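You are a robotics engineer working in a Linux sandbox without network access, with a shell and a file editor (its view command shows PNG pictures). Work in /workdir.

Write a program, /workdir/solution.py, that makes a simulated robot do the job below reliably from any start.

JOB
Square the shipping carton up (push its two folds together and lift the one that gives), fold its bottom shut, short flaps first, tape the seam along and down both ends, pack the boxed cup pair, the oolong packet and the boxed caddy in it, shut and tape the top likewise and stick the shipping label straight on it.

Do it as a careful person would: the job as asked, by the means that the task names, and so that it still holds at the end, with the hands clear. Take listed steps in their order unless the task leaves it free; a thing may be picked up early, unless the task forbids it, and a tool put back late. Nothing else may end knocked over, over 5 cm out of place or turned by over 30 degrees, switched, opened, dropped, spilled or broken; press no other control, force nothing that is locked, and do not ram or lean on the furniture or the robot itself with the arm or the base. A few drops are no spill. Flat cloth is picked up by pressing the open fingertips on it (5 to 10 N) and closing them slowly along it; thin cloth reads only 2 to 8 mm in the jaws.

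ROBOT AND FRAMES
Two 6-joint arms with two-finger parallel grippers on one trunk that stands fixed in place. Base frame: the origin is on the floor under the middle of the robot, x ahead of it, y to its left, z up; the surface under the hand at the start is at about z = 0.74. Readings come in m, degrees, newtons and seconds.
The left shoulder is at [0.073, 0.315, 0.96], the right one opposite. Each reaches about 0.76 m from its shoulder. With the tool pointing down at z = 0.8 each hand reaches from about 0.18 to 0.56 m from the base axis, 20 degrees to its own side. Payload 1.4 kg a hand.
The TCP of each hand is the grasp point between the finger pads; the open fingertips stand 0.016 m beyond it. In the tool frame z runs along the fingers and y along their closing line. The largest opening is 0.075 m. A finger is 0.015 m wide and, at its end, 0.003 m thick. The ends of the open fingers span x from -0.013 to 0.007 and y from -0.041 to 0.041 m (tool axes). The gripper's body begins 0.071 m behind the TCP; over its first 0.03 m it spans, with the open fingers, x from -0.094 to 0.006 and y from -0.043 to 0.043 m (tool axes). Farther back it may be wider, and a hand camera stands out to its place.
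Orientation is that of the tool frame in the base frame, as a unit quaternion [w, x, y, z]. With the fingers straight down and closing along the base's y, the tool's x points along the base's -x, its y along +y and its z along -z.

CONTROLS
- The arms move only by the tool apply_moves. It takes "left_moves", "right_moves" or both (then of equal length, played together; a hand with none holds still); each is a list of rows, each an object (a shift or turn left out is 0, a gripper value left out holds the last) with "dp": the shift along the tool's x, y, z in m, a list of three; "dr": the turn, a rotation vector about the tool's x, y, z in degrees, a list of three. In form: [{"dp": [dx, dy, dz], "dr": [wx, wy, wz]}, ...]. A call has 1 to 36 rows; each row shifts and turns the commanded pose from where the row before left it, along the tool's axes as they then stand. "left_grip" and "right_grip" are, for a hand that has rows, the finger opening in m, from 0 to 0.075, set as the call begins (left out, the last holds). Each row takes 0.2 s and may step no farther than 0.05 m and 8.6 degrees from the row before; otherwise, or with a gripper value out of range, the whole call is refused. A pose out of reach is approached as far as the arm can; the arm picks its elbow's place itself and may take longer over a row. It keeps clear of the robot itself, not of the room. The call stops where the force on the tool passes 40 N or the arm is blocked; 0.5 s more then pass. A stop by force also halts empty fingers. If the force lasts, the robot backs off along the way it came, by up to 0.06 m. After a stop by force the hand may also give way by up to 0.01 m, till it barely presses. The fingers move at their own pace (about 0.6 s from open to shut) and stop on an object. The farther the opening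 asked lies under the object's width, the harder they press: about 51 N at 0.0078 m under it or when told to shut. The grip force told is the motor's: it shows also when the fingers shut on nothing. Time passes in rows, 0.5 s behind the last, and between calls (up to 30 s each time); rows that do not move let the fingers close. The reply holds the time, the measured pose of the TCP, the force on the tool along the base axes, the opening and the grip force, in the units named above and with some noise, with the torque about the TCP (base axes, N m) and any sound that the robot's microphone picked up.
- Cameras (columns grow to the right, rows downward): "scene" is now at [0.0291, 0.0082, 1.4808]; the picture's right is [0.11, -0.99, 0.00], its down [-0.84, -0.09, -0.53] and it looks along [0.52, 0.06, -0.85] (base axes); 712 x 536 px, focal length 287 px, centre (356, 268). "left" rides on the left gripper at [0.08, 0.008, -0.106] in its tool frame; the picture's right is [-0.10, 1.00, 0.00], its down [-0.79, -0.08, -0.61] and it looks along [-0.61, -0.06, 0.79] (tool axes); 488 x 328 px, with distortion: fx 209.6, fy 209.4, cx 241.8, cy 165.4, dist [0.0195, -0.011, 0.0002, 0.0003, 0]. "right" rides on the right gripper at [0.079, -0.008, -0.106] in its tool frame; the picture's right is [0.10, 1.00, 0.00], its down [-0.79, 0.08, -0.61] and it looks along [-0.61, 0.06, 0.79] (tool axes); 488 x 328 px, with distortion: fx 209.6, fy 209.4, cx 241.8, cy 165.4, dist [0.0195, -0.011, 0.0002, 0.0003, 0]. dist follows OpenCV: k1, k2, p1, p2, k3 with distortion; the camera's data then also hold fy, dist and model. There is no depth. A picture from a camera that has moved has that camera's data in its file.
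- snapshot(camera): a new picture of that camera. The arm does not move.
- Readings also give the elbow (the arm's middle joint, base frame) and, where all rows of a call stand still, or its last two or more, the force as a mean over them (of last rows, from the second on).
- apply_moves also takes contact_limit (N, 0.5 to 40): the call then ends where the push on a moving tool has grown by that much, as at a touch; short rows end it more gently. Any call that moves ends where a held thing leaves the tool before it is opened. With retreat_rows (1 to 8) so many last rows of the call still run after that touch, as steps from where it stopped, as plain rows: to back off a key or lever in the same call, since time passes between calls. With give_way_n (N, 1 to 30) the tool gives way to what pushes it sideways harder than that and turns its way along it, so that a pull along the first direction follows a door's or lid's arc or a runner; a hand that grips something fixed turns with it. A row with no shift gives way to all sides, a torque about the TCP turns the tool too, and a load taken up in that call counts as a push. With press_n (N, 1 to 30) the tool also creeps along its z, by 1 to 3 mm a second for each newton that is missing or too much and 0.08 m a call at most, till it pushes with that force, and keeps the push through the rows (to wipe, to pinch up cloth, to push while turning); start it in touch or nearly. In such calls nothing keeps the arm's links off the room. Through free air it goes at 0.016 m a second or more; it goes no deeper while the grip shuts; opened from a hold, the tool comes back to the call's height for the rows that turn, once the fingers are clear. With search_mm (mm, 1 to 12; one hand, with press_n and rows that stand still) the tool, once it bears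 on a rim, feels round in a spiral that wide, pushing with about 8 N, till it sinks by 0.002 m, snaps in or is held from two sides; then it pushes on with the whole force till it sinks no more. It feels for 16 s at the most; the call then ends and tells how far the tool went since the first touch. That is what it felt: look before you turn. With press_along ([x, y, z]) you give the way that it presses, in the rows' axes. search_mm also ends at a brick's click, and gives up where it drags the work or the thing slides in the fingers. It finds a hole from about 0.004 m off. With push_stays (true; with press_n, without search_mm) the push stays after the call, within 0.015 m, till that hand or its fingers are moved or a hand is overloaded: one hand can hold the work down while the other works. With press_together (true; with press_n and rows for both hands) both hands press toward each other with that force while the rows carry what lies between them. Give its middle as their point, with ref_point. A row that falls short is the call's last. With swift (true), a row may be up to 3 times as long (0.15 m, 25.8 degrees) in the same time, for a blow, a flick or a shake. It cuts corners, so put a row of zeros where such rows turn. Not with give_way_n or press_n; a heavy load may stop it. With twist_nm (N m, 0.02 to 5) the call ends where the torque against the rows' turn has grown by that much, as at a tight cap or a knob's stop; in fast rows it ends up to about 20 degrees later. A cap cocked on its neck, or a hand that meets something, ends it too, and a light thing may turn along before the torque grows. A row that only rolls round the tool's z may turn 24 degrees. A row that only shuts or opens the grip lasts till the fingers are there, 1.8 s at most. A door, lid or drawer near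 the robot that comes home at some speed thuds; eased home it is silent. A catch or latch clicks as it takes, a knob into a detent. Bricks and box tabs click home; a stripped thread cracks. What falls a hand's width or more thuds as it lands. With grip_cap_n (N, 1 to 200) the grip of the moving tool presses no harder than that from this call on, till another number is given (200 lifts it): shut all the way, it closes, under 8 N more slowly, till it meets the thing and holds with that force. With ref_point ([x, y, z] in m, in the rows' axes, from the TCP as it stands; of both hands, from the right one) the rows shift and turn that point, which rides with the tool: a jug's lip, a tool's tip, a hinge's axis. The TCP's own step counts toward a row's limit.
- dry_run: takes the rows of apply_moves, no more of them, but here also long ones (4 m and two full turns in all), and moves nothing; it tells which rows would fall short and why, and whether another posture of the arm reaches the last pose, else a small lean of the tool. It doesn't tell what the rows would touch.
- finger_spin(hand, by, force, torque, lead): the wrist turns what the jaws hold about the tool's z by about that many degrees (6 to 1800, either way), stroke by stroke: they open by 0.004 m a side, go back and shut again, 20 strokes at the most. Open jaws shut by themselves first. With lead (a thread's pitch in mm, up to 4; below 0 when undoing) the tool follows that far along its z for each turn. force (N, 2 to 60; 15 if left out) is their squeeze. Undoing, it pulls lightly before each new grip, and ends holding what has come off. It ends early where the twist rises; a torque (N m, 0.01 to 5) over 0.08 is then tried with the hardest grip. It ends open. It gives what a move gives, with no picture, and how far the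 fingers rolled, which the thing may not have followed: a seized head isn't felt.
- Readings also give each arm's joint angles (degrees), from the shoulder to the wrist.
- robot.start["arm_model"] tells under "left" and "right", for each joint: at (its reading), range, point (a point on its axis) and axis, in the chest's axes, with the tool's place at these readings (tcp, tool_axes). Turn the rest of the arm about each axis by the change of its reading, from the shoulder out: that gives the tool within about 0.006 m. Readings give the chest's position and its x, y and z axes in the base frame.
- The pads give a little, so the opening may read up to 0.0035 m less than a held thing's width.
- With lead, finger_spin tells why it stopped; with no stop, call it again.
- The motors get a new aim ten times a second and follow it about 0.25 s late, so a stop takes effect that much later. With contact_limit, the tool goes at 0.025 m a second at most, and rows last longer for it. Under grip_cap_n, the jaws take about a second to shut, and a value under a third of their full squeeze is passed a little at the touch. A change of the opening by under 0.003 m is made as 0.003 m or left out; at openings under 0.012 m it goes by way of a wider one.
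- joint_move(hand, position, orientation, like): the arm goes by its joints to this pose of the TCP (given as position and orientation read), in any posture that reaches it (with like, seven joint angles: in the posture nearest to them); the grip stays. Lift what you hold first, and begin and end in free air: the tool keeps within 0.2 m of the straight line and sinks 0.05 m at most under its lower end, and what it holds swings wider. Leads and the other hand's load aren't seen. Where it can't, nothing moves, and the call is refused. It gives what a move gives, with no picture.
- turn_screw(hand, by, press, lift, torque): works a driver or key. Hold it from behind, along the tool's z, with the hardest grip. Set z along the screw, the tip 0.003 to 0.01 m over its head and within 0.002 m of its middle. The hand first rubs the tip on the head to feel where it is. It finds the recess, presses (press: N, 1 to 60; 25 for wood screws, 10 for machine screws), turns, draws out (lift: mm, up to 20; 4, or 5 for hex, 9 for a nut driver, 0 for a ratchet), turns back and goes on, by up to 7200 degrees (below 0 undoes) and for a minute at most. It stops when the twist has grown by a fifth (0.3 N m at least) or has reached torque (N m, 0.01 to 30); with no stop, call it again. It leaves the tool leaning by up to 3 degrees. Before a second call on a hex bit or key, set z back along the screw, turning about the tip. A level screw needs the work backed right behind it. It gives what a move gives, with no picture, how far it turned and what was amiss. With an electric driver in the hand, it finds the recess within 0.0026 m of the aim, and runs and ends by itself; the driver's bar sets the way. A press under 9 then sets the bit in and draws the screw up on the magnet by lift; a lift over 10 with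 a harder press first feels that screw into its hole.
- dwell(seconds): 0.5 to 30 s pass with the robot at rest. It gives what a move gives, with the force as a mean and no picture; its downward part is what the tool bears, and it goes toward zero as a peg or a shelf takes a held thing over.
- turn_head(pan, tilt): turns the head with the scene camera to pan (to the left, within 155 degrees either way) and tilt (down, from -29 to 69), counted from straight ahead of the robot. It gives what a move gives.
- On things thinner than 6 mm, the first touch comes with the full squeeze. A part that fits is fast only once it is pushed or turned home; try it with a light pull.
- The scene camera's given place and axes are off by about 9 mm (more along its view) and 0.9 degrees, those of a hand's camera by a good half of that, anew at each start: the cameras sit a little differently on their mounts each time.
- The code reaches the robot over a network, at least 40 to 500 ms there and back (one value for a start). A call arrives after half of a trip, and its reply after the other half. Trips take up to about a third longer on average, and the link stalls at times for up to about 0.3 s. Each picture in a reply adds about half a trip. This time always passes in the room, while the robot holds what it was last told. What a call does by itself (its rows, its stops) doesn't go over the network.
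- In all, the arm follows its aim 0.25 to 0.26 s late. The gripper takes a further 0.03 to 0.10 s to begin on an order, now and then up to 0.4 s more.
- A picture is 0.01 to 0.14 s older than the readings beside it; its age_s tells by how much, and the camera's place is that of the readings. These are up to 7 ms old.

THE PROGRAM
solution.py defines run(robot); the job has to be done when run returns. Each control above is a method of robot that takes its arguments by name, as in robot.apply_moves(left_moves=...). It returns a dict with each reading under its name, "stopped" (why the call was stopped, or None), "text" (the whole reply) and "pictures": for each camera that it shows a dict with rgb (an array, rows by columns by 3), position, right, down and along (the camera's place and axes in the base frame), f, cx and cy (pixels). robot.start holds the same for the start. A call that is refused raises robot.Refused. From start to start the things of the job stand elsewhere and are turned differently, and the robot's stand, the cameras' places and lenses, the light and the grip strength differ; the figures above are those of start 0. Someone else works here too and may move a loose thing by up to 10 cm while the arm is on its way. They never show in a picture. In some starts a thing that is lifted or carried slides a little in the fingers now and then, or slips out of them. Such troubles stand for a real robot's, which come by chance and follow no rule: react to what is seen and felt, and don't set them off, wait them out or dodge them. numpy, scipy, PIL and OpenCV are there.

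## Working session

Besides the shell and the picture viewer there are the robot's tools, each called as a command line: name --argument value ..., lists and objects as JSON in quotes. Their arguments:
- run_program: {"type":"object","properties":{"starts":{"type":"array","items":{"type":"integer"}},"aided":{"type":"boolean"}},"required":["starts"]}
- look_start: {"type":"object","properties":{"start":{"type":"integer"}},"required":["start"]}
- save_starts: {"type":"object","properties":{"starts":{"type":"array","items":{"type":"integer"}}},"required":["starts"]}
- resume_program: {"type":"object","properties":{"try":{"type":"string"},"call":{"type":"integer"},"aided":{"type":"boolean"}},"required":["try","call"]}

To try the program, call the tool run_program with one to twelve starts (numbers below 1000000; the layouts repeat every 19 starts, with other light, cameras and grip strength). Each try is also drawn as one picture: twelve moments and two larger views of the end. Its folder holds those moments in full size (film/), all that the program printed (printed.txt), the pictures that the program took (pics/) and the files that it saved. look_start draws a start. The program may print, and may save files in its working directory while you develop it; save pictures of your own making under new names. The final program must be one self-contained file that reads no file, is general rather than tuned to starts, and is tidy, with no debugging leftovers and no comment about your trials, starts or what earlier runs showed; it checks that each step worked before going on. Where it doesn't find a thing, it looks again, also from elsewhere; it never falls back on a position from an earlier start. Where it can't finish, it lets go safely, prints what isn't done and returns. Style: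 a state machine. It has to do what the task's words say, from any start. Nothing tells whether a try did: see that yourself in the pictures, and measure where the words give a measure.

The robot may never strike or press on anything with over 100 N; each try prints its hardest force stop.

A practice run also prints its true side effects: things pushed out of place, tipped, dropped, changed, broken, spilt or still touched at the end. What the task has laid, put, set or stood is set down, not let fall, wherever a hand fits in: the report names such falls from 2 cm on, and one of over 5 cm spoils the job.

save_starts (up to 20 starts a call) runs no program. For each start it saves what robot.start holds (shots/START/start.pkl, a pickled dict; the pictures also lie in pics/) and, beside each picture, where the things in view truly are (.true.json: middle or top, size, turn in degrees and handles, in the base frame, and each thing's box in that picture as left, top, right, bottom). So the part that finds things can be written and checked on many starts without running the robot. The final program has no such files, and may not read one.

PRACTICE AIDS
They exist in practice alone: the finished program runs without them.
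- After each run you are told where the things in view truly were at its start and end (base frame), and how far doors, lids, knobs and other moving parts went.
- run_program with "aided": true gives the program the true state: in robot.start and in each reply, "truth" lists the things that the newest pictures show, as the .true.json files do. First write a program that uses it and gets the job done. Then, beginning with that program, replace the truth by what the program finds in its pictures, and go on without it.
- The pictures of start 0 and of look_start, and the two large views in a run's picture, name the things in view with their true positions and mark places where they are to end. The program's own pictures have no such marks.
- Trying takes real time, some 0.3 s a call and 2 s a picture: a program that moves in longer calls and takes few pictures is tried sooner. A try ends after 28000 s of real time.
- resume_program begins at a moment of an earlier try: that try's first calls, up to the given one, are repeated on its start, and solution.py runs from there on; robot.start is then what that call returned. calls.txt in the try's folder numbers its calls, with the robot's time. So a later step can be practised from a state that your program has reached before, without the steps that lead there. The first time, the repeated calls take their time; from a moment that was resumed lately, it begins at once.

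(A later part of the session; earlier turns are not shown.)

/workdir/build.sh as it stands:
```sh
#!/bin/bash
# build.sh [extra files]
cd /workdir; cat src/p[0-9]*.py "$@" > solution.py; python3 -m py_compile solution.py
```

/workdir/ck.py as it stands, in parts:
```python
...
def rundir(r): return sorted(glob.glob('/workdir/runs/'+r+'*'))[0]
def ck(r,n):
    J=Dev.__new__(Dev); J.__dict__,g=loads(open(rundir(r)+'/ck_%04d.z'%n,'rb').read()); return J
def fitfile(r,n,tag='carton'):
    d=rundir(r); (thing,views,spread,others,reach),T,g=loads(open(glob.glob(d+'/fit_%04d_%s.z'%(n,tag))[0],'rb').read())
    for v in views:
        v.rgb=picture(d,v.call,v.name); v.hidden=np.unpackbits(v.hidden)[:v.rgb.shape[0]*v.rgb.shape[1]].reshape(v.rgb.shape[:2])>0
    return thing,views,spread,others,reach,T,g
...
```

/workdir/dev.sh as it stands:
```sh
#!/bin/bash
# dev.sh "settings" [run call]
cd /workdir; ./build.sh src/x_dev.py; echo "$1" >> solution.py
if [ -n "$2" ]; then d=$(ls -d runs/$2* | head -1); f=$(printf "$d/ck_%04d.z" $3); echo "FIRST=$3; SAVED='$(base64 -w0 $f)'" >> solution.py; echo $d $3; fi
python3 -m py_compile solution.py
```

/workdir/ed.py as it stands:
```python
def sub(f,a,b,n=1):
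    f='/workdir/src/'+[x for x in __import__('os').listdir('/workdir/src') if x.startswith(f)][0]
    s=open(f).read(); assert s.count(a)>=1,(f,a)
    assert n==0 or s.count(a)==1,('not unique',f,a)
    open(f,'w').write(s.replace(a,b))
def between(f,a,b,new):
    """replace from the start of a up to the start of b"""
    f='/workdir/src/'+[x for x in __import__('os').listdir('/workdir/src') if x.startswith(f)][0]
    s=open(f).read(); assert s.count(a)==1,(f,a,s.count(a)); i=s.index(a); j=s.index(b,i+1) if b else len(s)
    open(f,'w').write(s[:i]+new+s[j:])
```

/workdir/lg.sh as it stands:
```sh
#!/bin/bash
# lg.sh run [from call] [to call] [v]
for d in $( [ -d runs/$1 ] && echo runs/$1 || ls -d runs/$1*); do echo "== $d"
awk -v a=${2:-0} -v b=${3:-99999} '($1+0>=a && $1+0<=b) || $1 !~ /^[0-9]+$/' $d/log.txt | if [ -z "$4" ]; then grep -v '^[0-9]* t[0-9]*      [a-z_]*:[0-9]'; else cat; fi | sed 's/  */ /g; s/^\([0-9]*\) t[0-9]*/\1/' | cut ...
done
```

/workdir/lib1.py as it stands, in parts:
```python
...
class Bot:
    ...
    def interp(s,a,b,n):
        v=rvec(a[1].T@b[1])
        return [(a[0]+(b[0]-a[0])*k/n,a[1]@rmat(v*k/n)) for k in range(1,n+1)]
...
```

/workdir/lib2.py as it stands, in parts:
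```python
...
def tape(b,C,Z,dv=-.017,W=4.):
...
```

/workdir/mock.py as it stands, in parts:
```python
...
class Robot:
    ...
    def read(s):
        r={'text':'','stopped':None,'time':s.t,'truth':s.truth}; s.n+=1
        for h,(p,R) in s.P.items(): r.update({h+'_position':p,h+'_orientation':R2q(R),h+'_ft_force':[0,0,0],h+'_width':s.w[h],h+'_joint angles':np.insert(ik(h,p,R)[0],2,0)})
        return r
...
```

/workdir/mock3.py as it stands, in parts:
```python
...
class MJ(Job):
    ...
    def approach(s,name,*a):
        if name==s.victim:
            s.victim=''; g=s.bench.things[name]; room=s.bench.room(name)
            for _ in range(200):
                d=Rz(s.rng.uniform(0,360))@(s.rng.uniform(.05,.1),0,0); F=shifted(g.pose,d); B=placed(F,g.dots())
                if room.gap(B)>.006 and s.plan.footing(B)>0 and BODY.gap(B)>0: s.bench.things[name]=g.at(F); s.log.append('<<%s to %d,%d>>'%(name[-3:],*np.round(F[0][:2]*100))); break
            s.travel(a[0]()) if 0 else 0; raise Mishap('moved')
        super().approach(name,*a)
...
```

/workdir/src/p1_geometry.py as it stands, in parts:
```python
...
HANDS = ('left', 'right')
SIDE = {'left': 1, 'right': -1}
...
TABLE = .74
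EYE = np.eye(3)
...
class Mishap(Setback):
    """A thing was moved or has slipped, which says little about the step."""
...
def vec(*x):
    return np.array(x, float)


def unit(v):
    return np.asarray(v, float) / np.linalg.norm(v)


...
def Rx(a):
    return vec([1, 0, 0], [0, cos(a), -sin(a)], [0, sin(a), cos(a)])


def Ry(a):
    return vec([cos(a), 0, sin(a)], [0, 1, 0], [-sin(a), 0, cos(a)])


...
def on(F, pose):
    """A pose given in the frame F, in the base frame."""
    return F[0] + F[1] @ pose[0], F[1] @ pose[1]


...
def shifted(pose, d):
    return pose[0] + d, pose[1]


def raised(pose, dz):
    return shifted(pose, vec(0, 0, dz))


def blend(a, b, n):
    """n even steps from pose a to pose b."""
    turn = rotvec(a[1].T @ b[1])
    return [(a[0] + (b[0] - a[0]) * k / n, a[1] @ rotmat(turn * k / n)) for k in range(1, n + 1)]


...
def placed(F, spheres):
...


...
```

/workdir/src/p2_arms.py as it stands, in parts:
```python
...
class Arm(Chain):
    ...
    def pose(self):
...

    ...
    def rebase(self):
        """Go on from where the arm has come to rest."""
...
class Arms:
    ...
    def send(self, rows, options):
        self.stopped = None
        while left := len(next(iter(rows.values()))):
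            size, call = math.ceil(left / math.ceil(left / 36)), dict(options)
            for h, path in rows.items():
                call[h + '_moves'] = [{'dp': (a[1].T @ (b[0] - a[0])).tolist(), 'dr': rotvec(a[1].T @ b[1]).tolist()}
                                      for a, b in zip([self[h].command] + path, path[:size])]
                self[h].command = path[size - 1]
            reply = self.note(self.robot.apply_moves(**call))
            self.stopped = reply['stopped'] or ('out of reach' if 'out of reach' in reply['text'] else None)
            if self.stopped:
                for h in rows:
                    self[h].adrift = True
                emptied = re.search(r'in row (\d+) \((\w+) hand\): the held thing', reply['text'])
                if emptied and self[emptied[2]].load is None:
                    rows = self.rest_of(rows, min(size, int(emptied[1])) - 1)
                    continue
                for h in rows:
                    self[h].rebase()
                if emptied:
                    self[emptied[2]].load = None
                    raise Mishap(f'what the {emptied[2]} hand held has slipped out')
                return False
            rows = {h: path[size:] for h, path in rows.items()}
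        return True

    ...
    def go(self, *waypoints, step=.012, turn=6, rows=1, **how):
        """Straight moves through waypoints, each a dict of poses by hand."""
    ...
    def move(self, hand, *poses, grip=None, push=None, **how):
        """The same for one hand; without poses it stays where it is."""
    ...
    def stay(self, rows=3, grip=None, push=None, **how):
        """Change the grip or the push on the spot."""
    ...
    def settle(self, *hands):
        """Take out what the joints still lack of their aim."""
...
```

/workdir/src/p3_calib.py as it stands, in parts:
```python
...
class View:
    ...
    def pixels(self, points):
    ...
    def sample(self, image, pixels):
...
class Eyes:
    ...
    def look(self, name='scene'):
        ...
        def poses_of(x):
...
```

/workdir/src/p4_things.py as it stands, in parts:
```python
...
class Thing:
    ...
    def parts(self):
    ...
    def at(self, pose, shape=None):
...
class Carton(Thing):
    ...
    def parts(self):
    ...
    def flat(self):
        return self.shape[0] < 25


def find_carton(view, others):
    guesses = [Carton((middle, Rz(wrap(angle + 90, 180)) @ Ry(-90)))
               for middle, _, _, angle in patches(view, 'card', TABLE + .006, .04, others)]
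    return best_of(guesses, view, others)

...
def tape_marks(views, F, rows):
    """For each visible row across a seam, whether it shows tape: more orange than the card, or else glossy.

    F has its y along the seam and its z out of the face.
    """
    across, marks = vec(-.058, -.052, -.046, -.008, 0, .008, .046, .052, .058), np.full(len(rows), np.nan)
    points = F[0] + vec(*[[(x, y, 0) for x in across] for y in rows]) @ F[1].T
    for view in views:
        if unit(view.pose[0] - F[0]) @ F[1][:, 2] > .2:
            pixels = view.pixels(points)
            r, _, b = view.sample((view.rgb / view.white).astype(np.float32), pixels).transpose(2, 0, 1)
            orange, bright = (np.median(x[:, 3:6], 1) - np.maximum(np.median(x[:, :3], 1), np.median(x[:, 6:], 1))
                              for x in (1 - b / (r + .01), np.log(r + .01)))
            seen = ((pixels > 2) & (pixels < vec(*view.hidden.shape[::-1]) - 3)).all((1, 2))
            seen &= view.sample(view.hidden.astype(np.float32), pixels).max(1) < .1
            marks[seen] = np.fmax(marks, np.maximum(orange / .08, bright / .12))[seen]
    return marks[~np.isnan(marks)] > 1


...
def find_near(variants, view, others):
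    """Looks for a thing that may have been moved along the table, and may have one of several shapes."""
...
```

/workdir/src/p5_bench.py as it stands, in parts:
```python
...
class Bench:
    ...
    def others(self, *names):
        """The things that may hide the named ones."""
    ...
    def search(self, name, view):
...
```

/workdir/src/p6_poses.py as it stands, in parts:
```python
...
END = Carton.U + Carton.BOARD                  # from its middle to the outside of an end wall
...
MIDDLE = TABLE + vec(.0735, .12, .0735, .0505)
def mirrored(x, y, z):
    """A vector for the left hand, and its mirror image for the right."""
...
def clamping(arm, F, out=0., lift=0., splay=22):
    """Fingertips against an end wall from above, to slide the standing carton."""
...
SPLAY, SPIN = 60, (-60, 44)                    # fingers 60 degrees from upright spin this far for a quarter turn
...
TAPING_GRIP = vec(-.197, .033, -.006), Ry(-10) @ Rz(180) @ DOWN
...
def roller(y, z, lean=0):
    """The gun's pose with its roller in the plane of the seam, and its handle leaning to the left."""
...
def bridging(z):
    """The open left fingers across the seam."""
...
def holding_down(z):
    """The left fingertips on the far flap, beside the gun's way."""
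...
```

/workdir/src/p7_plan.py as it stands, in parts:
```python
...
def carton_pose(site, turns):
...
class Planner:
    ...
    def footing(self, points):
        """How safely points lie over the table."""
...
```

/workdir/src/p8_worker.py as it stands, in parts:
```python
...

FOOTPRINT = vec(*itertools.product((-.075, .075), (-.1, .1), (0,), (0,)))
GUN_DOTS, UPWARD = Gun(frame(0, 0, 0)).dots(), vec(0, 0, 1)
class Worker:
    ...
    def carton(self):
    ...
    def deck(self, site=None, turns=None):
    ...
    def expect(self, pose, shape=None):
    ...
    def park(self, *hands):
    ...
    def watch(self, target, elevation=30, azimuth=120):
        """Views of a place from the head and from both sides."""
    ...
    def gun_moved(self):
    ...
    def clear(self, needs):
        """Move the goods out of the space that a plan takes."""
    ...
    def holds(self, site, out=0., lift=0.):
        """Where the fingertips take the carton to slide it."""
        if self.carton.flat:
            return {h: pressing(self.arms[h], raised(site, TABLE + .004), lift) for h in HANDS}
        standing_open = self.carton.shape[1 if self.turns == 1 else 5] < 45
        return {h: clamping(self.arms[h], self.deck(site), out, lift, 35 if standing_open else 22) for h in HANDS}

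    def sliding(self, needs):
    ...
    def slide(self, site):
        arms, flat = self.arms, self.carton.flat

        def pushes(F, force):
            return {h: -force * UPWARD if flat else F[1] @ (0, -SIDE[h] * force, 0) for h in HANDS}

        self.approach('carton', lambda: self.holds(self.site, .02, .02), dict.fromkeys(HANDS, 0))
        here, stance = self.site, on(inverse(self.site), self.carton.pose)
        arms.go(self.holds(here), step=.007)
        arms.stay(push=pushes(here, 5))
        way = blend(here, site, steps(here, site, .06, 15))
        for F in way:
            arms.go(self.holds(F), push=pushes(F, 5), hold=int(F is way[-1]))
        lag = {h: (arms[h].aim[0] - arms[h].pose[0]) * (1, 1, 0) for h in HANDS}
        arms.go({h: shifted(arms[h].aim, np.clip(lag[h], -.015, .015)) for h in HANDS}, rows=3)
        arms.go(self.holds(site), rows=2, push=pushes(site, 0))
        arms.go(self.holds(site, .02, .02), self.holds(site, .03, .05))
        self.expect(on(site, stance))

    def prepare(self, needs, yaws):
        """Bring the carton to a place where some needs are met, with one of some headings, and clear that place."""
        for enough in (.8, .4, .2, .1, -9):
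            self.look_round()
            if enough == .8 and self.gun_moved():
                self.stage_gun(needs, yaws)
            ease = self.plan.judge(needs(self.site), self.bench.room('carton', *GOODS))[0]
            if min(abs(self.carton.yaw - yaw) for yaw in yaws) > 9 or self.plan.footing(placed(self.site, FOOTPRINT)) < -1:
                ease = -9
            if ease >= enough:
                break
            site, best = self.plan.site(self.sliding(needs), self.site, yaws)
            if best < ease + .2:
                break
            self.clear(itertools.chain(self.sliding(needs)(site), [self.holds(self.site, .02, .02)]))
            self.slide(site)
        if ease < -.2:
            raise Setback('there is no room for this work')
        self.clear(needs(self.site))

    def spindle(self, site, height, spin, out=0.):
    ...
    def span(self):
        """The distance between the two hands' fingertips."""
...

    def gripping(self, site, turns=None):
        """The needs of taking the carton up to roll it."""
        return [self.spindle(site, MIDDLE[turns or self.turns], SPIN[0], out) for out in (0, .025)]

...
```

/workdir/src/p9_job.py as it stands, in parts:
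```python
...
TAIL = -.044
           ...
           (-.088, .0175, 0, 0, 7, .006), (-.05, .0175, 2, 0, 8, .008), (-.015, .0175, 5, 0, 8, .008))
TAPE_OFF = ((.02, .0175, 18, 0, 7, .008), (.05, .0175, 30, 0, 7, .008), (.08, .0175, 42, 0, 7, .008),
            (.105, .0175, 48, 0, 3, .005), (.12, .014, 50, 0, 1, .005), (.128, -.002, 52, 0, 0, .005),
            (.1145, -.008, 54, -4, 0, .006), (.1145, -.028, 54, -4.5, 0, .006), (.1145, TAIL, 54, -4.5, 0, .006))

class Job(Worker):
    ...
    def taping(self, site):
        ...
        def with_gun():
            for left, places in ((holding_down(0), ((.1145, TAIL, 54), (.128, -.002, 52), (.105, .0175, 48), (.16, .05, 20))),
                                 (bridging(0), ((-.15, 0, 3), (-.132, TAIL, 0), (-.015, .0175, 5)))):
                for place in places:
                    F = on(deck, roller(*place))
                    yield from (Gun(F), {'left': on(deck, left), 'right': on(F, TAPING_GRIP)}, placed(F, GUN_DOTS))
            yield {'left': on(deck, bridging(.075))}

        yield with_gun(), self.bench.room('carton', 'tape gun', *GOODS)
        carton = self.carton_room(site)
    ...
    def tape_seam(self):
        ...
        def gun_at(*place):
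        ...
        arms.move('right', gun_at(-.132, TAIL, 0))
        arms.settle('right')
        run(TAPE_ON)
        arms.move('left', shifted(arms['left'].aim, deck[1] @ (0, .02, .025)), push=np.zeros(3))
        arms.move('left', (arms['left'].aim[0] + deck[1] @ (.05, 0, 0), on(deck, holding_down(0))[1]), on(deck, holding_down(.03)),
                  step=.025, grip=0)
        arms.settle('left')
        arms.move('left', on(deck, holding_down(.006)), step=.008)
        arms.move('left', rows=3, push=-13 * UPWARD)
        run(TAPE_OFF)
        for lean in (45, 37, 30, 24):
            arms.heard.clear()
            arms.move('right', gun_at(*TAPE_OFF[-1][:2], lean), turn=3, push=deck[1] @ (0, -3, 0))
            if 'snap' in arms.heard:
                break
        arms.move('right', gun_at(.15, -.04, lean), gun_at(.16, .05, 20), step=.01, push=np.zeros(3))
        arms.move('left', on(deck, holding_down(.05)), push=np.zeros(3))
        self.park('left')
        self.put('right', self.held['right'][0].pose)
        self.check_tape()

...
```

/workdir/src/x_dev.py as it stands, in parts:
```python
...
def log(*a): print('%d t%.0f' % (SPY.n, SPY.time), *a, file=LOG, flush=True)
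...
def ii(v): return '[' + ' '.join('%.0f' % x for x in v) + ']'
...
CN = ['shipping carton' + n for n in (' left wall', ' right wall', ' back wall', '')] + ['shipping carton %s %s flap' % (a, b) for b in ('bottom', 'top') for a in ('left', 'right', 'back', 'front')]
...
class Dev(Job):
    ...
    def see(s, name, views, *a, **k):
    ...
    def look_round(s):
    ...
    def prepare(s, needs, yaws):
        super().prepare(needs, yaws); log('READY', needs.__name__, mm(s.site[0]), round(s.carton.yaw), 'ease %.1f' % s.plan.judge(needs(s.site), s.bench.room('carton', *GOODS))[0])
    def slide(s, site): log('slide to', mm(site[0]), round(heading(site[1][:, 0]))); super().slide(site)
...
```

```bash
cd /workdir; cat > tmp/a.py <<'E'
exec(open('/workdir/ck.py').read())
rows=[]
for r,n,s in (('078_start32',475,1),('078_start30',675,-1),('078_start31',0,1)):
    if not n: n=sorted(int(os.path.basename(f)[4:8]) for f in glob.glob(rundir(r)+'/fit_*tape.z'))[0]
    c,views,deck,*_=fitfile(r,n,'tape'); ims=[]
    for v in views:
        if v.name=='scene' or unit(v.pose[0]-deck[0])@deck[1][:,1]*s<0: continue
        p=v.pixels(on(deck,(vec(0,s*END,-.01),EYE))[0][None])[0]
        im=cv2.getRectSubPix(v.rgb,(150,110),tuple(map(float,p))); ims.append(cv2.resize(im,None,fx=3,fy=3,interpolation=cv2.INTER_CUBIC))
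    rows.append(np.vstack((ims+[ims[0]*0])[:2]))
cv2.imwrite('tmp/a.png',np.hstack(rows)[:,:,::-1])
E
python3 tmp/a.py
```

```text
(no output)
```

View /workdir/tmp/a.png

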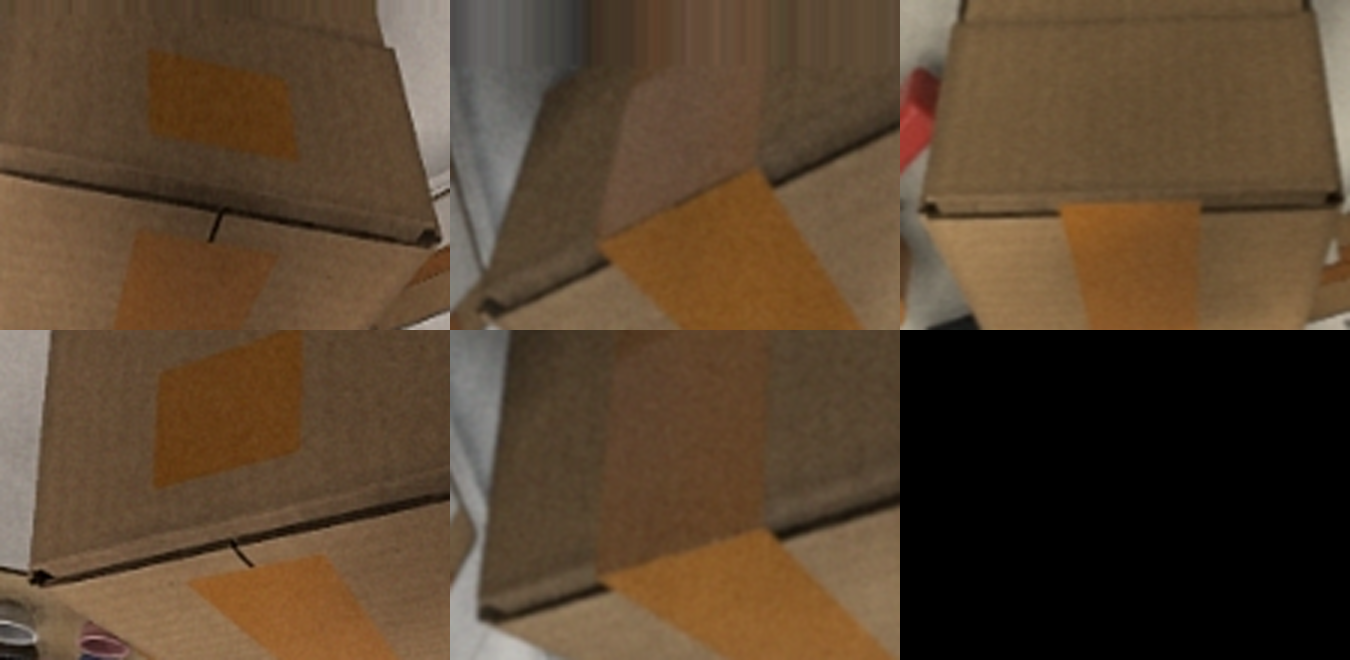

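```bash
cd /workdir; for r in "32 445 452" "32 529 536"; do set -- $r; ./lg.sh 078_start$1 $2 $3 v | grep -v '>>' | sed 's/tape_seam:[0-9]*.tape_[a-z]* //' | cut -c1-150; done; for s in 19 20 23 24 28 29 33; do grep -A1 -E "check_tape.*moved" runs/078_start$s/log.txt | grep -E "moved" | head -3 | sed 's/.*moved/moved/' | cut -c1-22 | tr '\n' ' '; grep -E "^[0-9]+ t[0-9]+ tape " runs/078_start$s/log.txt | awk '{printf "%s|", $4}'; echo; done
```

```text
== runs/078_start32
445 l[416 -78 916] e[-6 -0 -2] [-1 1 -1] F[-1 0 15] w0 r[251 2 1084] e[3 -0 -2] [-2 -1 -0] F[1 -0 5] w22
446 l[416 -78 916] e[-6 -0 -2] [-1 1 -1] F[-1 1 16] w0 r[218 37 1062] e[-0 3 -13] [-1 1 0] F[0 -1 -3] w22
447 l[416 -78 916] e[-6 -0 -2] [-1 1 -1] F[-1 -0 15] w0 r[211 47 1059] e[2 2 -8] [-0 1 -0] F[-0 -2 -4] w22
448 l[416 -78 916] e[-6 -0 -2] [-1 0 -1] F[-1 0 15] w0 r[203 55 1048] e[2 3 1] [0 -0 -0] F[-0 0 -3] w22
449 l[416 -78 916] e[-6 -1 -1] [-1 0 -1] F[-1 1 15] w0 r[208 44 1035] e[2 0 -0] [-0 -0 -1] F[-3 3 -2] w22
450 l[417 -78 917] e[-5 -0 -1] [-1 0 -1] F[-2 0 14] w0 r[208 45 1018] e[2 1 3] [-1 -1 -0] F[-4 3 -2] w22
451 l[417 -78 917] e[-5 -0 -1] [-1 0 -1] F[-1 1 14] w0 r[209 44 999] e[3 -0 2] [-0 -1 -0] F[-2 4 -3] w22
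452 l[417 -78 917] e[-5 -0 -1] [-1 0 -1] F[0 2 14] w0 r[226 27 1021] e[4 -1 5] [1 -1 -1] F[-2 4 -4] w22
== runs/078_start32
529 l[432 -82 917] e[1 -4 -1] [-1 -1 -1] F[-0 -0 15] w0 r[261 -0 1085] e[4 -1 -2] [-2 -1 -0] F[1 -1 6] w22
530 l[432 -83 917] e[2 -4 -0] [-1 -1 -1] F[-1 1 15] w0 r[227 36 1068] e[1 1 -7] [-0 0 -0] F[1 -2 -4] w22
531 l[432 -83 916] e[2 -4 -1] [-1 -1 -1] F[-0 1 15] w0 r[218 48 1058] e[1 1 -10] [-0 1 0] F[1 -3 -5] w22
532 l[432 -83 916] e[2 -4 -1] [-1 -1 -1] F[-1 0 16] w0 r[213 55 1046] e[2 0 -1] [0 0 -0] F[0 0 -2] w22
533 l[432 -83 916] e[2 -4 -1] [-1 -1 -1] F[-0 0 15] w0 r[217 48 1035] e[2 1 -2] [0 0 0] F[-4 4 -3] w22
534 l[432 -83 916] e[2 -4 -1] [-1 -1 -1] F[-0 1 15] w0 r[218 46 1018] e[3 0 -1] [0 -0 0] F[-2 2 -3] w22
535 l[432 -83 916] e[2 -4 -1] [-1 -1 -1] F[0 -0 15] w0 r[215 46 1003] e[1 0 1] [-0 -0 0] F[-2 3 -2] w22
536 l[432 -83 916] e[2 -4 -1] [-1 -1 -1] F[-1 1 15] w0 r[232 28 1029] e[1 -1 9] [2 -1 -0] F[-2 4 -4] w22
moved [3 6 0] carton a moved [1 -0 0] carton  ###################|#########|#####|###################|#########|#########|
moved [0 2 0] carton a moved [2 -1 0] carton  ###################|#########|####|###################|#########|#########|
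moved [1 1 0] carton a moved [1 -0 0] carton  moved [2 -1 0] carton  ###################|#########||###################|#########||##################|#########||###################|#########|##|
moved [-1 0 0] carton  moved [0 0 0] carton a moved [1 -0 0] carton  ###################|#########||###################|#########||###################|#########|##|###################|#########|#########|
moved [-1 2 0] carton  moved [-1 0 0] carton  ###################|#########|#########|###################|#########|#####|
moved [-0 1 0] carton  moved [0 -0 0] carton  ###################|#########|#########|#################|#########|#########|
moved [0 3 0] carton a ###################|#########|#########|
```

```bash
cd /workdir; cat > tmp/a.py <<'E'
exec(open('/workdir/ck.py').read())
def vals(views,F,rows):
    across=vec(-.058, -.052, -.046, -.008, 0, .008, .046, .052, .058)
    points = F[0] + vec(*[[(x, y, 0) for x in across] for y in rows]) @ F[1].T
    for view in views:
        if unit(view.pose[0] - F[0]) @ F[1][:, 2] > .2:
            pixels = view.pixels(points)
            r, g, b = view.sample((view.rgb / view.white).astype(np.float32), pixels).transpose(2, 0, 1)
            seen = ((pixels > 2) & (pixels < vec(*view.hidden.shape[::-1]) - 3)).all((1, 2))
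            seen &= view.sample(view.hidden.astype(np.float32), pixels).max(1) < .1
            o=[(np.median(x[:, 3:6], 1) - np.maximum(np.median(x[:, :3], 1), np.median(x[:, 6:], 1))) for x in (1 - b / (r + .01), np.log(r + .01), np.log((r+.01)/(g+.01)))]
            if seen.any(): print('  ',view.name,*[ii(100*x[seen]) for x in o])
for r,n,s in (('078_start30',675,-1),('078_start32',475,1),('078_start31',0,1)):
    if not n: n=sorted(int(os.path.basename(f)[4:8]) for f in glob.glob(rundir(r)+'/fit_*tape.z'))[0]
    c,views,deck,*_=fitfile(r,n,'tape'); print(r)
    vals(views,on(deck, (vec(0, s * END, 0), Rx(-90 * s))), s * np.arange(.004, .03, .003))
E
python3 tmp/a.py; cat tmp/mc.txt | wc -l; ls tmp/m*+*.txt | wc -l
```

```text
078_start30
   right [17 13 11 8 9 10 9 7] [10 4 11 10 12 9 11 11] [15 10 12 10 11 10 9 9]
078_start32
   left [1 2 1 -2 4 28 35 35 34] [-23 -19 -24 -19 -16 -12 -12 -13 -11] [1 0 2 2 5 19 23 20 21]
   scene [-1 1 4 6 8 10 12 13 15] [-5 -5 -5 -5 -3 2 6 7 9] [-0 1 2 4 7 9 11 13 13]
   left [-0 1 -3 -1 2 30 31 34 33] [-9 -9 -6 -10 -5 -3 3 -1 1] [-1 1 -2 -1 -1 19 20 22 22]
078_start31
   left [-1 -3 -0 0 1 0 -0 -1 1] [-12 -11 -11 -8 -12 -12 -12 -10 -11] [1 -3 -1 0 -1 -0 0 -0 1]
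0
21
```

```bash
cd /workdir; cat > tmp/e.py <<'E'
from ed import *
sub('p4',"""            r, _, b = view.sample((view.rgb / view.white).astype(np.float32), pixels).transpose(2, 0, 1)
            orange, bright = (np.median(x[:, 3:6], 1) - np.maximum(np.median(x[:, :3], 1), np.median(x[:, 6:], 1))
                              for x in (1 - b / (r + .01), np.log(r + .01)))
""","""            r, g, _ = np.log(view.sample((view.rgb / view.white).astype(np.float32), pixels) + .01).transpose(2, 0, 1)
            orange, bright = (np.median(x[:, 3:6], 1) - np.maximum(np.median(x[:, :3], 1), np.median(x[:, 6:], 1))
                              for x in (r - g, r))
""")
sub('p4',"orange / .08","orange / .06")
sub('p9',"""(.08, .0175, 42, 0, 7, .008),
            (.105, .0175, 48, 0, 3, .005), (.12, .014, 50, 0, 1, .005), (.128, -.002, 52, 0, 0, .005),
            (.1145, -.008, 54, -4, 0, .006), (.1145, -.028, 54, -4.5, 0, .006), (.1145, TAIL, 54, -4.5, 0, .006))""",
"""(.08, .0175, 42, 0, 7, .008),
            (.092, .0175, 45, 0, 6, .004), (.105, .0175, 48, 0, 3, .004), (.118, .014, 50, 0, 1, .005), (.124, .002, 52, 0, 0, .005),
            (.1145, 0, 54, -4, 0, .006), (.1145, -.012, 54, -4.5, 0, .005), (.1145, TAIL, 54, -4.5, 0, .006))""")
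sub('p9',"(.128, -.002, 52), (.105, .0175, 48), (.16, .05, 20))","(.124, .002, 52), (.105, .0175, 48), (.15, -.04, 35))")
sub('p9',"""        arms.move('left', rows=3, push=-13 * UPWARD)
""","""        for force in (7, 13):
            arms.move('left', rows=2, push=-force * UPWARD)
""")
sub('p9',"""        arms.move('right', gun_at(.15, -.04, lean), gun_at(.16, .05, 20), step=.01, push=np.zeros(3))
        arms.move('left', on(deck, holding_down(.05)), push=np.zeros(3))
        self.park('left')
""","""        arms.move('right', gun_at(.15, -.04, lean), step=.01, push=np.zeros(3))
        arms.move('left', on(deck, holding_down(.05)), push=np.zeros(3))
        self.park('left')
        arms.move('right', gun_at(.16, .05, 20))
""")
sub('p9',"""            yield {'left': on(deck, bridging(.075))}
""","""            yield {'left': on(deck, bridging(.075))}
            yield {'right': on(on(deck, roller(.16, .05, 20)), TAPING_GRIP)}
""")
between('p2',"            self.stopped = reply['stopped'] or","                emptied =",'''            short = re.findall(r'(\\w+) hand out of reach', reply['text'])
            self.stopped = reply['stopped'] or ('out of reach' if short else None)
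            if self.stopped:
                halted = rows if reply['stopped'] else short
                for h in halted:
                    self[h].adrift = True
''')
sub('p2',"""                for h in rows:
                    self[h].rebase()
                if emptied:""","""                for h in halted:
                    self[h].rebase()
                if emptied:""")
E
PYTHONPATH=. python3 tmp/e.py; grep -h "out of reach" runs/0[5-7]*/log.txt | grep '>>' | sed 's/^[0-9]* t[0-9]* *>> *[^ ]* //' | cut -c1-100 | sed 's/[0-9]\+/N/g' | sort | uniq -c | sort -rn | head -5;  ./lg.sh 078_start20 590 700 | grep -E "roll|slide|READY|SETB" | cut -c1-190 | head -20
```

```text
      5 right hand out of reach, approached as far as the arm can: row N (row N: the arm would meet the othe
      4 right hand out of reach, approached as far as the arm can: row N (row N: the arm would meet the ot
      3 left hand out of reach, approached as far as the arm can: row N (row N: the arm would meet the rob
      2 left hand out of reach, approached as far as the arm can: row N (row N: the arm would meet the other
604 READY packing [389 99 0] -11 ease 0.7
630 slide to [405 70 0] 0
634 see approach:1672/slide m0.85 n408 moved [1 2 0] carton at [390 100 790] -11 [90 90 90 86 86 3 11 0 3] | err [-1 -1 0] yaw -0.0 true [90 -0 0 1 0 90 90 90 90] tilt 90
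645 READY folding [404 68 0] 0 ease 1.3
694 slide to [435 -140 0] 50
698 see approach:1672/slide m0.97 n383 moved [1 1 0] carton at [406 69 790] 1 [90 90 90 86 86 81 83 53 53] | err [-0 -1 0] yaw -0.0 true [90 87 87 52 52 ? ? ? ?] tilt 90
```

```bash
cd /workdir; ./lg.sh 078_start20 130 260 v | grep -E "roll|SETB|READY|found" | sed 's/roll:[0-9]*.fold_bottom //' | cut -c1-190 | head -24
```

```text
137 READY squaring [408 25 0] 10 ease 1.1
176 prepare:1877/roll l[189 402 982] e[-4 -2 1] [-0 -0 0] F[0 -0 -1] w0 r[217 -398 979] e[1 3 2] [-0 -0 -0] F[1 -0 1] w35
176 CHECK fold_bottom 0 prepare:1877/roll
178 READY gripping [390 107 0] 9 ease 1.3
179 approach:1670/roll l[358 245 818] e[-6 -1 -1] [0 1 0] F[0 -0 1] w0 r[401 -37 809] e[-9 -5 -10] [-1 2 -1] F[-1 -1 2] w0
182 see approach:1672/roll m0.93 n429 moved [1 1 -0] carton at [391 108 813] 10 [86 1 1 -20 -1 0 1 1 1] | err [-1 -1 -0] yaw 0.2 true [87 -0 0 0 0 1 -0 0 0] tilt 0
183 approach:1675/roll 
184 approach:1676/roll 
185 l[367 225 821] e[-0 -0 2] [-1 -0 0] F[2 1 -1] w0 r[407 -12 818] e[-1 -2 -1] [-0 1 -0] F[-3 -2 0] w0
186 l[366 222 821] e[-1 -3 3] [-1 0 0] F[0 7 -1] w0 r[406 -9 818] e[-1 0 -1] [-0 1 -0] F[-1 -9 1] w0
187 l[401 171 852] e[-1 -2 -1] [-1 0 -0] F[-2 4 -0] w0 r[396 -59 850] e[-6 5 -2] [1 2 1] F[3 -5 -2] w0
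188 l[394 167 893] e[-6 -6 0] [-1 1 -1] F[-2 2 -0] w0 r[399 -57 893] e[-1 6 0] [1 -0 1] F[0 -3 -2] w0
189 l[394 166 903] e[-6 -6 2] [-1 2 -1] F[-2 2 -0] w0 r[398 -56 899] e[-2 6 -2] [0 0 1] F[1 -4 1] w0
190 l[394 161 897] e[-6 -11 3] [-2 1 -1] F[-0 2 1] w0 r[393 -52 894] e[-7 9 -0] [1 1 2] F[-0 -1 1] w0
191 l[399 171 896] e[-1 -0 2] [-2 1 0] F[-0 0 1] w0 r[399 -61 893] e[-1 0 -1] [1 1 0] F[-0 1 1] w0
192 l[400 203 896] e[0 2 2] [-1 -0 0] F[-2 -2 1] w0 r[399 -92 889] e[-1 -0 -4] [-0 1 -0] F[0 1 -3] w0
193 watch:1629/roll l[316 189 989] e[-1 -1 5] [-0 -0 0] F[2 -2 2] w0 r[315 -83 977] e[-1 -2 0] [-0 0 -0] F[0 -0 -0] w0
196 MISS m0.11 n431 moved [0 0 0] carton at [405 55 860] 0 [86 1 1 -20 -1 0 1 1 1] | err [12 -5 48] yaw -7.1 true [76 -0 0 0 0 1 -0 1 0] tilt 180
197 l[191 401 979] e[-2 -2 -1] [-1 1 0] F[-1 -1 -2] w0 r[217 -401 979] e[0 0 2] [-0 -1 -0] F[0 1 -1] w0
198 SETBACK fold_bottom the carton has not rolled over
203 prepare:1877/roll l[191 402 984] e[-2 -1 3] [0 -1 0] F[1 1 1] w0 r[217 -400 980] e[0 1 2] [0 -0 -1] F[1 -0 2] w0
203 CHECK fold_bottom 0 prepare:1877/roll
205 READY gripping [392 58 0] 7 ease 1.3
206 approach:1670/roll l[366 198 816] e[-5 1 -2] [0 1 0] F[-1 1 0] w0 r[405 -82 814] e[-1 -0 -4] [-0 0 -0] F[0 -0 2] w0
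```

```bash
cd /workdir; cat > tmp/e.py <<'E'
from ed import *
sub('p4','''        return self.shape[0] < 25
''','''        return self.shape[0] < 25

    @property
    def limp(self):
        """Whether it is an open tube, which shears under the lightest push."""
        return not self.flat and self.shape[1:3].max() < 45
''')
sub('p8','''        standing_open = self.carton.shape[1 if self.turns == 1 else 5] < 45
        return {h: clamping(self.arms[h], self.deck(site), out, lift, 35 if standing_open else 22) for h in HANDS}
''','''        if self.carton.limp and self.turns % 2 == 0:
            return {h: clamping(self.arms[h], raised(site, TABLE + .055), out, lift, 35) for h in HANDS}
        standing_open = self.carton.shape[1 if self.turns == 1 else 5] < 45
        return {h: clamping(self.arms[h], self.deck(site), out, lift, 35 if standing_open else 22) for h in HANDS}

    def close_in(self, poses_of):
        """Bring both hands' fingertips to the end walls; on an open tube they are staggered so that their push squares it."""
        stagger = self.carton.limp * np.clip(SKEW * (94 - self.carton.shape[0]), 0, .008) * self.carton.pose[1][:, 0]
        for out in (.008, 0):
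            self.arms.go({h: shifted(pose, -SIDE[h] * stagger / 2) for h, pose in poses_of(out).items()}, step=.006)
            if out and self.carton.limp:
                self.arms.settle(*HANDS)
''')
sub('p8','''        arms.go(self.holds(here), step=.007)
        arms.stay(push=pushes(here, 5))
''','''        self.close_in(lambda out: self.holds(here, out))
        arms.stay(push=pushes(here, 5))
''')
sub('p8','''        for enough in (.8, .4, .2, .1, -9):
            self.look_round()
            if enough == .8 and self.gun_moved():
''','''        for attempt, enough in enumerate((.3 if self.carton.limp else .8, .3, .2, .1, -9)):
            self.look_round()
            if not attempt and self.gun_moved():
''')
sub('p8',"FOOTPRINT = ","SKEW, LIGHT = .0005, 5\nFOOTPRINT = ")
between('p8',"    def gripping(self, site, turns=None):",None,'''    def gripping(self, site, turns=None, way=1):
        """The needs of taking the carton up to roll it."""
        return [self.spindle(site, MIDDLE[turns or self.turns], SPIN[way < 0], out) for out in (0, .025)]

    def rolling(self, way):
        """For stages of a quarter turn: the hands' spin, a height that keeps the carton just off the table, and its corners."""
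        corners = np.vstack(self.carton.parts())
        for share in np.linspace(0, 1, 7):
            points = np.vstack([corners @ Ry(90 * (self.turns + way * np.clip(share + d, 0, 1)) - 90).T for d in (-.12, 0, .12)])
            yield np.interp(share, (0, 1), SPIN[::way]), TABLE + .014 - points[:, 2].min(), np.pad(points, ((0, 0), (0, 1)))

    def roll(self, then, yaws, way=1):
        """Give the carton a quarter turn about its length, and set it down where it suits the needs that come next."""
        self.prepare(lambda site: self.gripping(site, way=way), (0, 10, -10, 20, -20))
        arms, here, stages = self.arms, self.site, list(self.rolling(way))
        (first, last), low, high = SPIN[::way], MIDDLE[self.turns], MIDDLE[self.turns + way]
        force = LIGHT if self.carton.limp else 7

        def needs(F):
            yield self.plan.footing(placed(F, FOOTPRINT))
            yield from (self.spindle(F, height, spin) for spin, height, _ in stages[::3])
            yield from (self.spindle(F, high, last, out) for out in (0, .025))
            yield np.vstack([placed(raised(F, height), points) for _, height, points in stages[::2]])
            yield placed(raised(blend(here, F, 2)[0], stages[0][1]), stages[0][2])

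        def pushes(F, force):
            return {h: F[1] @ (0, -SIDE[h] * force, 0) for h in HANDS}

        site, ease = self.plan.site(lambda F: itertools.chain(needs(F), then(F)), here, yaws)
        if ease < .5:
            site, _ = self.plan.site(needs, here, (0, 10, -10))
        self.clear(needs(site))
        self.approach('carton', lambda: self.spindle(self.site, low, first, .022), dict.fromkeys(HANDS, 0))
        self.close_in(lambda out: self.spindle(self.site, low, first, out))
        arms.stay(push=pushes(self.site, force))
        width, poses = self.span(), [self.spindle(site, height, spin) for spin, height, _ in stages]
        for leg in ([self.spindle(self.site, stages[0][1], first), poses[0]], poses[1:3], poses[3:5], poses[5:]):
            arms.go(*leg, push=pushes(site, force))
            if self.span() < width - .014:
                break
        else:
            arms.go(self.spindle(site, high, last), step=.006)
        arms.stay(push=pushes(site, 0))
        arms.go({h: shifted(arms[h].aim, site[1] @ v) for h, v in mirrored(0, .03, 0).items()})
        self.expect(carton_pose(site, self.turns + way))
        if not self.see('carton', self.watch(self.carton.pose[0]), 1.5):
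            self.park()
            view = self.eyes.look()
            guesses = [self.carton.at(carton_pose(site, self.turns + k)) for k in (0, way)]
            self.bench.things['carton'] = find_near(guesses, view, self.others('carton')) or guesses[0]
        if abs(self.carton.pose[1][2] @ carton_pose(site, self.turns)[1][2]) > .5:
            raise Mishap('the carton has not rolled over')
        self.turns += way
''')
E
PYTHONPATH=. python3 tmp/e.py; sed -i "s/'READY', needs.__name__/'READY', needs.__name__.strip('<>')/" src/x_dev.py
cat > tmp/rolltest.py <<'E'
PEEK=('roll',)
def compare(t):
    T=SPY.truth; th = [T[n]['now'] if k < 2 else 180 - T[n]['now'] for k, n in enumerate(CN[:3]) if n in T]
    return ('TH %.0f' % th[0] if th else 'TH ?')+' span %.0f'%(JOB.span()*1000)+' est %.0f'%JOB.carton.shape[0] if t.name=='carton' else ''
def fb(s):
    global SKEW, LIGHT
    for sk,f in PLAN:
        LIGHT=f; log('TRIAL',sk,f)
        def close_in(poses_of, sk=sk):
            stagger = sk*.001 * s.carton.pose[1][:, 0]
            for out in (.008, 0):
                s.arms.go({h: shifted(pose, -SIDE[h] * stagger / 2) for h, pose in poses_of(out).items()}, step=.006)
                if out: s.arms.settle(*HANDS)
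        s.close_in=close_in
        if s.turns==0: s.roll(s.folding,(0,8,-8))
        else: s.roll(lambda F: s.gripping(F,4) if 0 else [],(0,10,-10),-1)
    raise Stop
Dev.fold_bottom=fb
_d=dumps
def dumps(o): return b''
E
./dev.sh "$(cat tmp/rolltest.py)
MAX_SETBACKS=0; PLAN=[(0,5),(0,5),(4,5),(4,5),(8,5),(8,5),(-4,5),(0,5),(4,4),(4,4),(4,7),(4,7)]" 078_start20 176; cat tmp/mc.txt | wc -l
```

```text
runs/078_start20 176
0
```

resume_program --try "078_start20" --call 176 --aided true

```text
start 20: the program ran to its end; ended at 609 s after 301 calls; force stops 0; side effects: none; picture: runs/080_start20/film.png
truly, at the start (base frame, m): shipping carton middle [0.427, -0.006, 0.742], turned -76.0 degrees; boxed cup pair middle [0.467, 0.31, 0.759], turned 175.0 degrees; shipping carton inside top [0.386, -0.016, 0.813], turned -76.0 degrees; oolong packet middle [0.515, 0.208, 0.757], turned 43.0 degrees; boxed caddy middle [0.577, 0.317, 0.76], turned 152.0 degrees; shipping label middle [0.676, -0.386, 0.815], turned -90.0 degrees; shipping carton back bottom flap middle [0.38, -0.162, 0.751], turned to 0.0 degrees (shut 90.0, open 0.0); shipping carton front bottom flap middle [0.346, -0.026, 0.742], turned to 0.0 degrees (shut 90.0, open 0.0); shipping carton left bottom flap middle [0.342, 0.004, 0.748], turned to 0.0 degrees (shut 90.0, open 0.0); shipping carton back wall middle [0.461, -0.142, 0.751], turned to 178.0 degrees (shut 90.0, open 0.0); shipping carton left wall middle [0.42, 0.023, 0.748], turned to 2.0 degrees (shut 90.0, open 0.0); shipping carton back top flap middle [0.542, -0.121, 0.751], turned to 0.0 degrees (shut 90.0, open 0.0); infuser basket middle [0.385, 0.55, 0.758], turned 90.0 degrees; shipping carton front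 top flap middle [0.508, 0.014, 0.742], turned to 0.0 degrees (shut 90.0, open 0.0); shipping carton left top flap middle [0.497, 0.043, 0.748], turned to 0.0 degrees (shut 90.0, open 0.0); millstone lid middle [0.395, 0.46, 0.752], turned 90.0 degrees
truly, at the end (base frame, m): shipping carton middle [0.403, 0.049, 0.881], turned -87.0 degrees; boxed cup pair middle [0.466, 0.394, 0.759], turned 150.0 degrees; oolong packet middle [0.549, 0.232, 0.757], turned -60.0 degrees; boxed caddy middle [0.577, 0.317, 0.76], turned 152.0 degrees; shipping label middle [0.676, -0.386, 0.818], turned -90.0 degrees; red tape gun middle [0.361, -0.356, 0.769], turned -57.0 degrees; tasting cup middle [0.29, -0.55, 0.754], turned 90.0 degrees; tasting cup middle [0.37, -0.55, 0.754], turned 90.0 degrees; millstone lid middle [0.395, 0.46, 0.752], turned 90.0 degrees; infuser basket middle [0.385, 0.55, 0.758], turned 90.0 degrees; tasting cup middle [0.29, -0.63, 0.754], turned 90.0 degrees; shipping carton left top flap middle [0.319, 0.13, 0.811], turned to 0.9 degrees (shut 90.0, open 0.0); tasting cup middle [0.37, -0.63, 0.754], turned 90.0 degrees; tasting cup middle [0.45, -0.55, 0.754], turned 90.0 degrees; crank handle middle [0.385, 0.629, 0.77], turned 90.0 degrees; shipping carton left wall middle [0.399, 0.134, 0.811], turned to 76.0 degrees (shut 90.0, open 0.0)
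truly, parts that move: shipping carton back bottom flap turns from 90 (shut) to 0 (open) degrees: 0 at the start, 0 to 0 on the way, 0 at the end; shipping carton front bottom flap turns from 90 (shut) to 0 (open) degrees: 0 at the start, 0 to 0.4 on the way, 0.3 at the end; shipping carton left bottom flap turns from 90 (shut) to 0 (open) degrees: 0 at the start, 0 to 0 on the way, -0 at the end; shipping carton back wall turns from 90 (shut) to 0 (open) degrees: 178 at the start, 45 to 178 on the way, 104 at the end; shipping carton left wall turns from 90 (shut) to 0 (open) degrees: 2 at the start, 2 to 135 on the way, 76 at the end; shipping carton back top flap turns from 90 (shut) to 0 (open) degrees: 0 at the start, 0 to 9.9 on the way, 1.2 at the end; shipping carton front top flap turns from 90 (shut) to 0 (open) degrees: 0 at the start, -1.3 to 0.7 on the way, 0.7 at the end; shipping carton left top flap turns from 90 (shut) to 0 (open) degrees: 0 at the start, 0 to 1.4 on the way, 0.9 at the end
folding the bottom: the carton has not rolled over
```

```bash
cd /workdir; cat > rt.sh <<'E'
#!/bin/bash
grep -E "TRIAL|peek|SETB|roll:.* [lr]\[" runs/$1*/log.txt | python3 -c "
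import sys,re
o=''
for l in sys.stdin:
    if 'TRIAL' in l: print(o); o=' '.join(l.split()[3:])+':'
    elif 'SETB' in l: o+=' '+l.split('SETBACK')[1].strip()
    elif 'peek' in l:
        if re.search(r'peek +(roll|close_in)',l): m=re.search(r'TH (\S+) span (\d+)',l); o+=' %s/%s'%(m[1],m[2])+f
        f=''
    else:
        F=re.findall(r'F\[(\S+) (\S+) (\S+)\]',l); f='(%s)'%','.join(x[1].replace('-','') for x in F)
print(o)"
E
chmod +x rt.sh; ./rt.sh 080; ls tmp/m*+*.txt | wc -l
```

```text
0 5: 87/221(2,1) 87/221(2,0) 86/209(2,2) 83/206(5,6) 80/205(4,4) 80/203(3,4) 83/203(3,5) 80/207(6,5) 79/207(6,7) 79/209(1,2) 79/265(2,1)
0 5: 79/220(1,1) 79/222(1,0) 79/213(4,3) 79/212(9,7) 82/212(5,7) 86/207(5,5) 90/206(5,4) 90/206(5,6) 90/206(8,9) 89/209(1,0) 87/270(2,1)
4 5: 87/220(1,1) 87/222(1,1) 87/210(1,2) 87/207(6,5) 87/206(3,4) 87/204(3,3) 87/204(2,3) 87/208(5,5) 86/207(9,8) 86/210(0,0) 85/267(1,1)
4 5: 92/224(2,2) 92/221(2) 92/213(4,2) 92/210(9,8) 96/207(6,5) 96/205(5,6) 93/205(7,6) 93/206(6,6) 93/206(7,7) 92/208(2,2) 87/264(2,1)
8 5: 87/225(1,1) 87/220(1,0) 87/210(3,3) 87/208(6,6) 93/205(3,4) 93/204(3,4) 93/204(2,4) 97/207(4,7) 99/206(6,6) 99/210(0,1) 95/265(2,0)
8 5: 95/222(2,0) 95/223(2,0) 94/212(3,3) 95/210(7,6) 99/208(5,4) 98/205(5,4) 96/205(6,3) 97/206(5,5) 98/205(6,6) 98/207(0,2) 87/267(2,2)
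-4 5: 87/224(1,1) 87/223(0,1) 87/209(2,2) 74/204(4,5) 68/202(3,5) 65/195(1,2) 66/196(2,3) 64/198(2,2) 66/196(2,1) 68/203(0,1) 76/267(1,1) 76/808(2,1) fold_bottom the carton has not rolled over
88
```

```bash
cd /workdir; for s in 34 32 29; do grep -m1 "CHECK fold_bottom 0" runs/078_start$s/log.txt; done; n=$(grep -m1 "CHECK fold_bottom 0" runs/078_start34/log.txt | cut -d' ' -f1); ./dev.sh "$(cat tmp/rolltest.py)
MAX_SETBACKS=0; PLAN=[(6,5),(6,5),(6,6),(6,6),(3,5),(3,5),(10,5),(10,5),(13,5),(13,5),(0,5),(0,5)]" 078_start34 $n; cat tmp/mc.txt | wc -l
```

```text
171 t368 CHECK fold_bottom 0 prepare:1877/roll
223 t407 CHECK fold_bottom 0 prepare:1877/roll
170 t372 CHECK fold_bottom 0 prepare:1877/roll
runs/078_start34 171
0
```

resume_program --try "078_start34" --call 171 --aided true

```text
start 34: the program ran to its end; ended at 1005 s after 480 calls; force stops 0; side effects: none; picture: runs/081_start34/film.png
truly, at the start (base frame, m): shipping carton middle [0.402, 0.172, 0.742], turned -78.0 degrees; boxed cup pair middle [0.343, 0.381, 0.759], turned 157.0 degrees; shipping carton inside top [0.361, 0.163, 0.813], turned -78.0 degrees; oolong packet middle [0.322, 0.499, 0.757], turned -164.0 degrees; boxed caddy middle [0.521, 0.469, 0.76], turned -132.0 degrees; shipping label middle [0.633, -0.228, 0.815], turned -89.0 degrees; shipping carton back bottom flap middle [0.35, 0.017, 0.751], turned to 0.0 degrees (shut 90.0, open 0.0); shipping carton front bottom flap middle [0.32, 0.154, 0.742], turned to 0.0 degrees (shut 90.0, open 0.0); shipping carton left bottom flap middle [0.317, 0.184, 0.748], turned to 0.0 degrees (shut 90.0, open 0.0); shipping carton back wall middle [0.432, 0.035, 0.751], turned to 178.0 degrees (shut 90.0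, open 0.0); shipping carton left wall middle [0.395, 0.201, 0.748], turned to 2.0 degrees (shut 90.0, open 0.0); shipping carton back top flap middle [0.513, 0.053, 0.751], turned to 0.0 degrees (shut 90.0, open 0.0); red tape gun middle [0.427, -0.182, 0.769], turned 2.0 degrees; shipping carton front top flap middle [0.484, 0.19, 0.742], turned to 0.0 degrees (shut 90.0, open 0.0); shipping carton left top flap middle [0.473, 0.218, 0.748], turned to 0.0 degrees (shut 90.0, open 0.0); millstone lid middle [0.345, 0.61, 0.752], turned 90.0 degrees
truly, at the end (base frame, m): shipping carton middle [0.425, 0.152, 0.742], turned -92.0 degrees; boxed cup pair middle [0.427, 0.521, 0.759], turned 120.0 degrees; oolong packet middle [0.512, 0.364, 0.757], turned -90.0 degrees; shipping label middle [0.634, -0.228, 0.819], turned -89.0 degrees; shipping carton left bottom flap middle [0.348, 0.249, 0.814], turned to -0.0 degrees (shut 90.0, open 0.0); shipping carton right bottom flap middle [0.342, 0.046, 0.813], turned to 0.0 degrees (shut 90.0, open 0.0); shipping carton left wall middle [0.428, 0.247, 0.814], turned to 84.2 degrees (shut 90.0, open 0.0); shipping carton back bottom flap middle [0.341, 0.141, 0.885], turned to 0.1 degrees (shut 90.0, open 0.0); shipping carton right wall middle [0.422, 0.043, 0.813], turned to 84.2 degrees (shut 90.0, open 0.0); shipping carton back wall middle [0.425, 0.138, 0.885], turned to 95.8 degrees (shut 90.0, open 0.0); shipping carton left top flap middle [0.508, 0.244, 0.813], turned to 0.8 degrees (shut 90.0, open 0.0); shipping carton right top flap middle [0.502, 0.041, 0.813], turned to -0.0 degrees (shut 90.0, open 0.0); shipping carton back top flap middle [0.509, 0.135, 0.884], turned to 1.1 degrees (shut 90.0, open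 0.0); shipping carton front bottom flap middle [0.341, 0.154, 0.742], turned to 0.3 degrees (shut 90.0, open 0.0); shipping carton front top flap middle [0.509, 0.149, 0.742], turned to 1.0 degrees (shut 90.0, open 0.0); red tape gun middle [0.4, -0.235, 0.769], turned -43.0 degrees
truly, parts that move: shipping carton back bottom flap turns from 90 (shut) to 0 (open) degrees: 0 at the start, 0 to 0.1 on the way, 0.1 at the end; shipping carton front bottom flap turns from 90 (shut) to 0 (open) degrees: 0 at the start, 0 to 0.5 on the way, 0.3 at the end; shipping carton left bottom flap turns from 90 (shut) to 0 (open) degrees: 0 at the start, -0.1 to 0 on the way, -0 at the end; shipping carton back wall turns from 90 (shut) to 0 (open) degrees: 178 at the start, 45 to 178 on the way, 95.8 at the end; shipping carton left wall turns from 90 (shut) to 0 (open) degrees: 2 at the start, 2 to 135 on the way, 84.2 at the end; shipping carton back top flap turns from 90 (shut) to 0 (open) degrees: 0 at the start, 0 to 1.3 on the way, 1.1 at the end; shipping carton front top flap turns from 90 (shut) to 0 (open) degrees: 0 at the start, 0 to 2.7 on the way, 1 at the end; shipping carton left top flap turns from 90 (shut) to 0 (open) degrees: 0 at the start, 0 to 2.4 on the way, 0.8 at the end
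folding the bottom:
```

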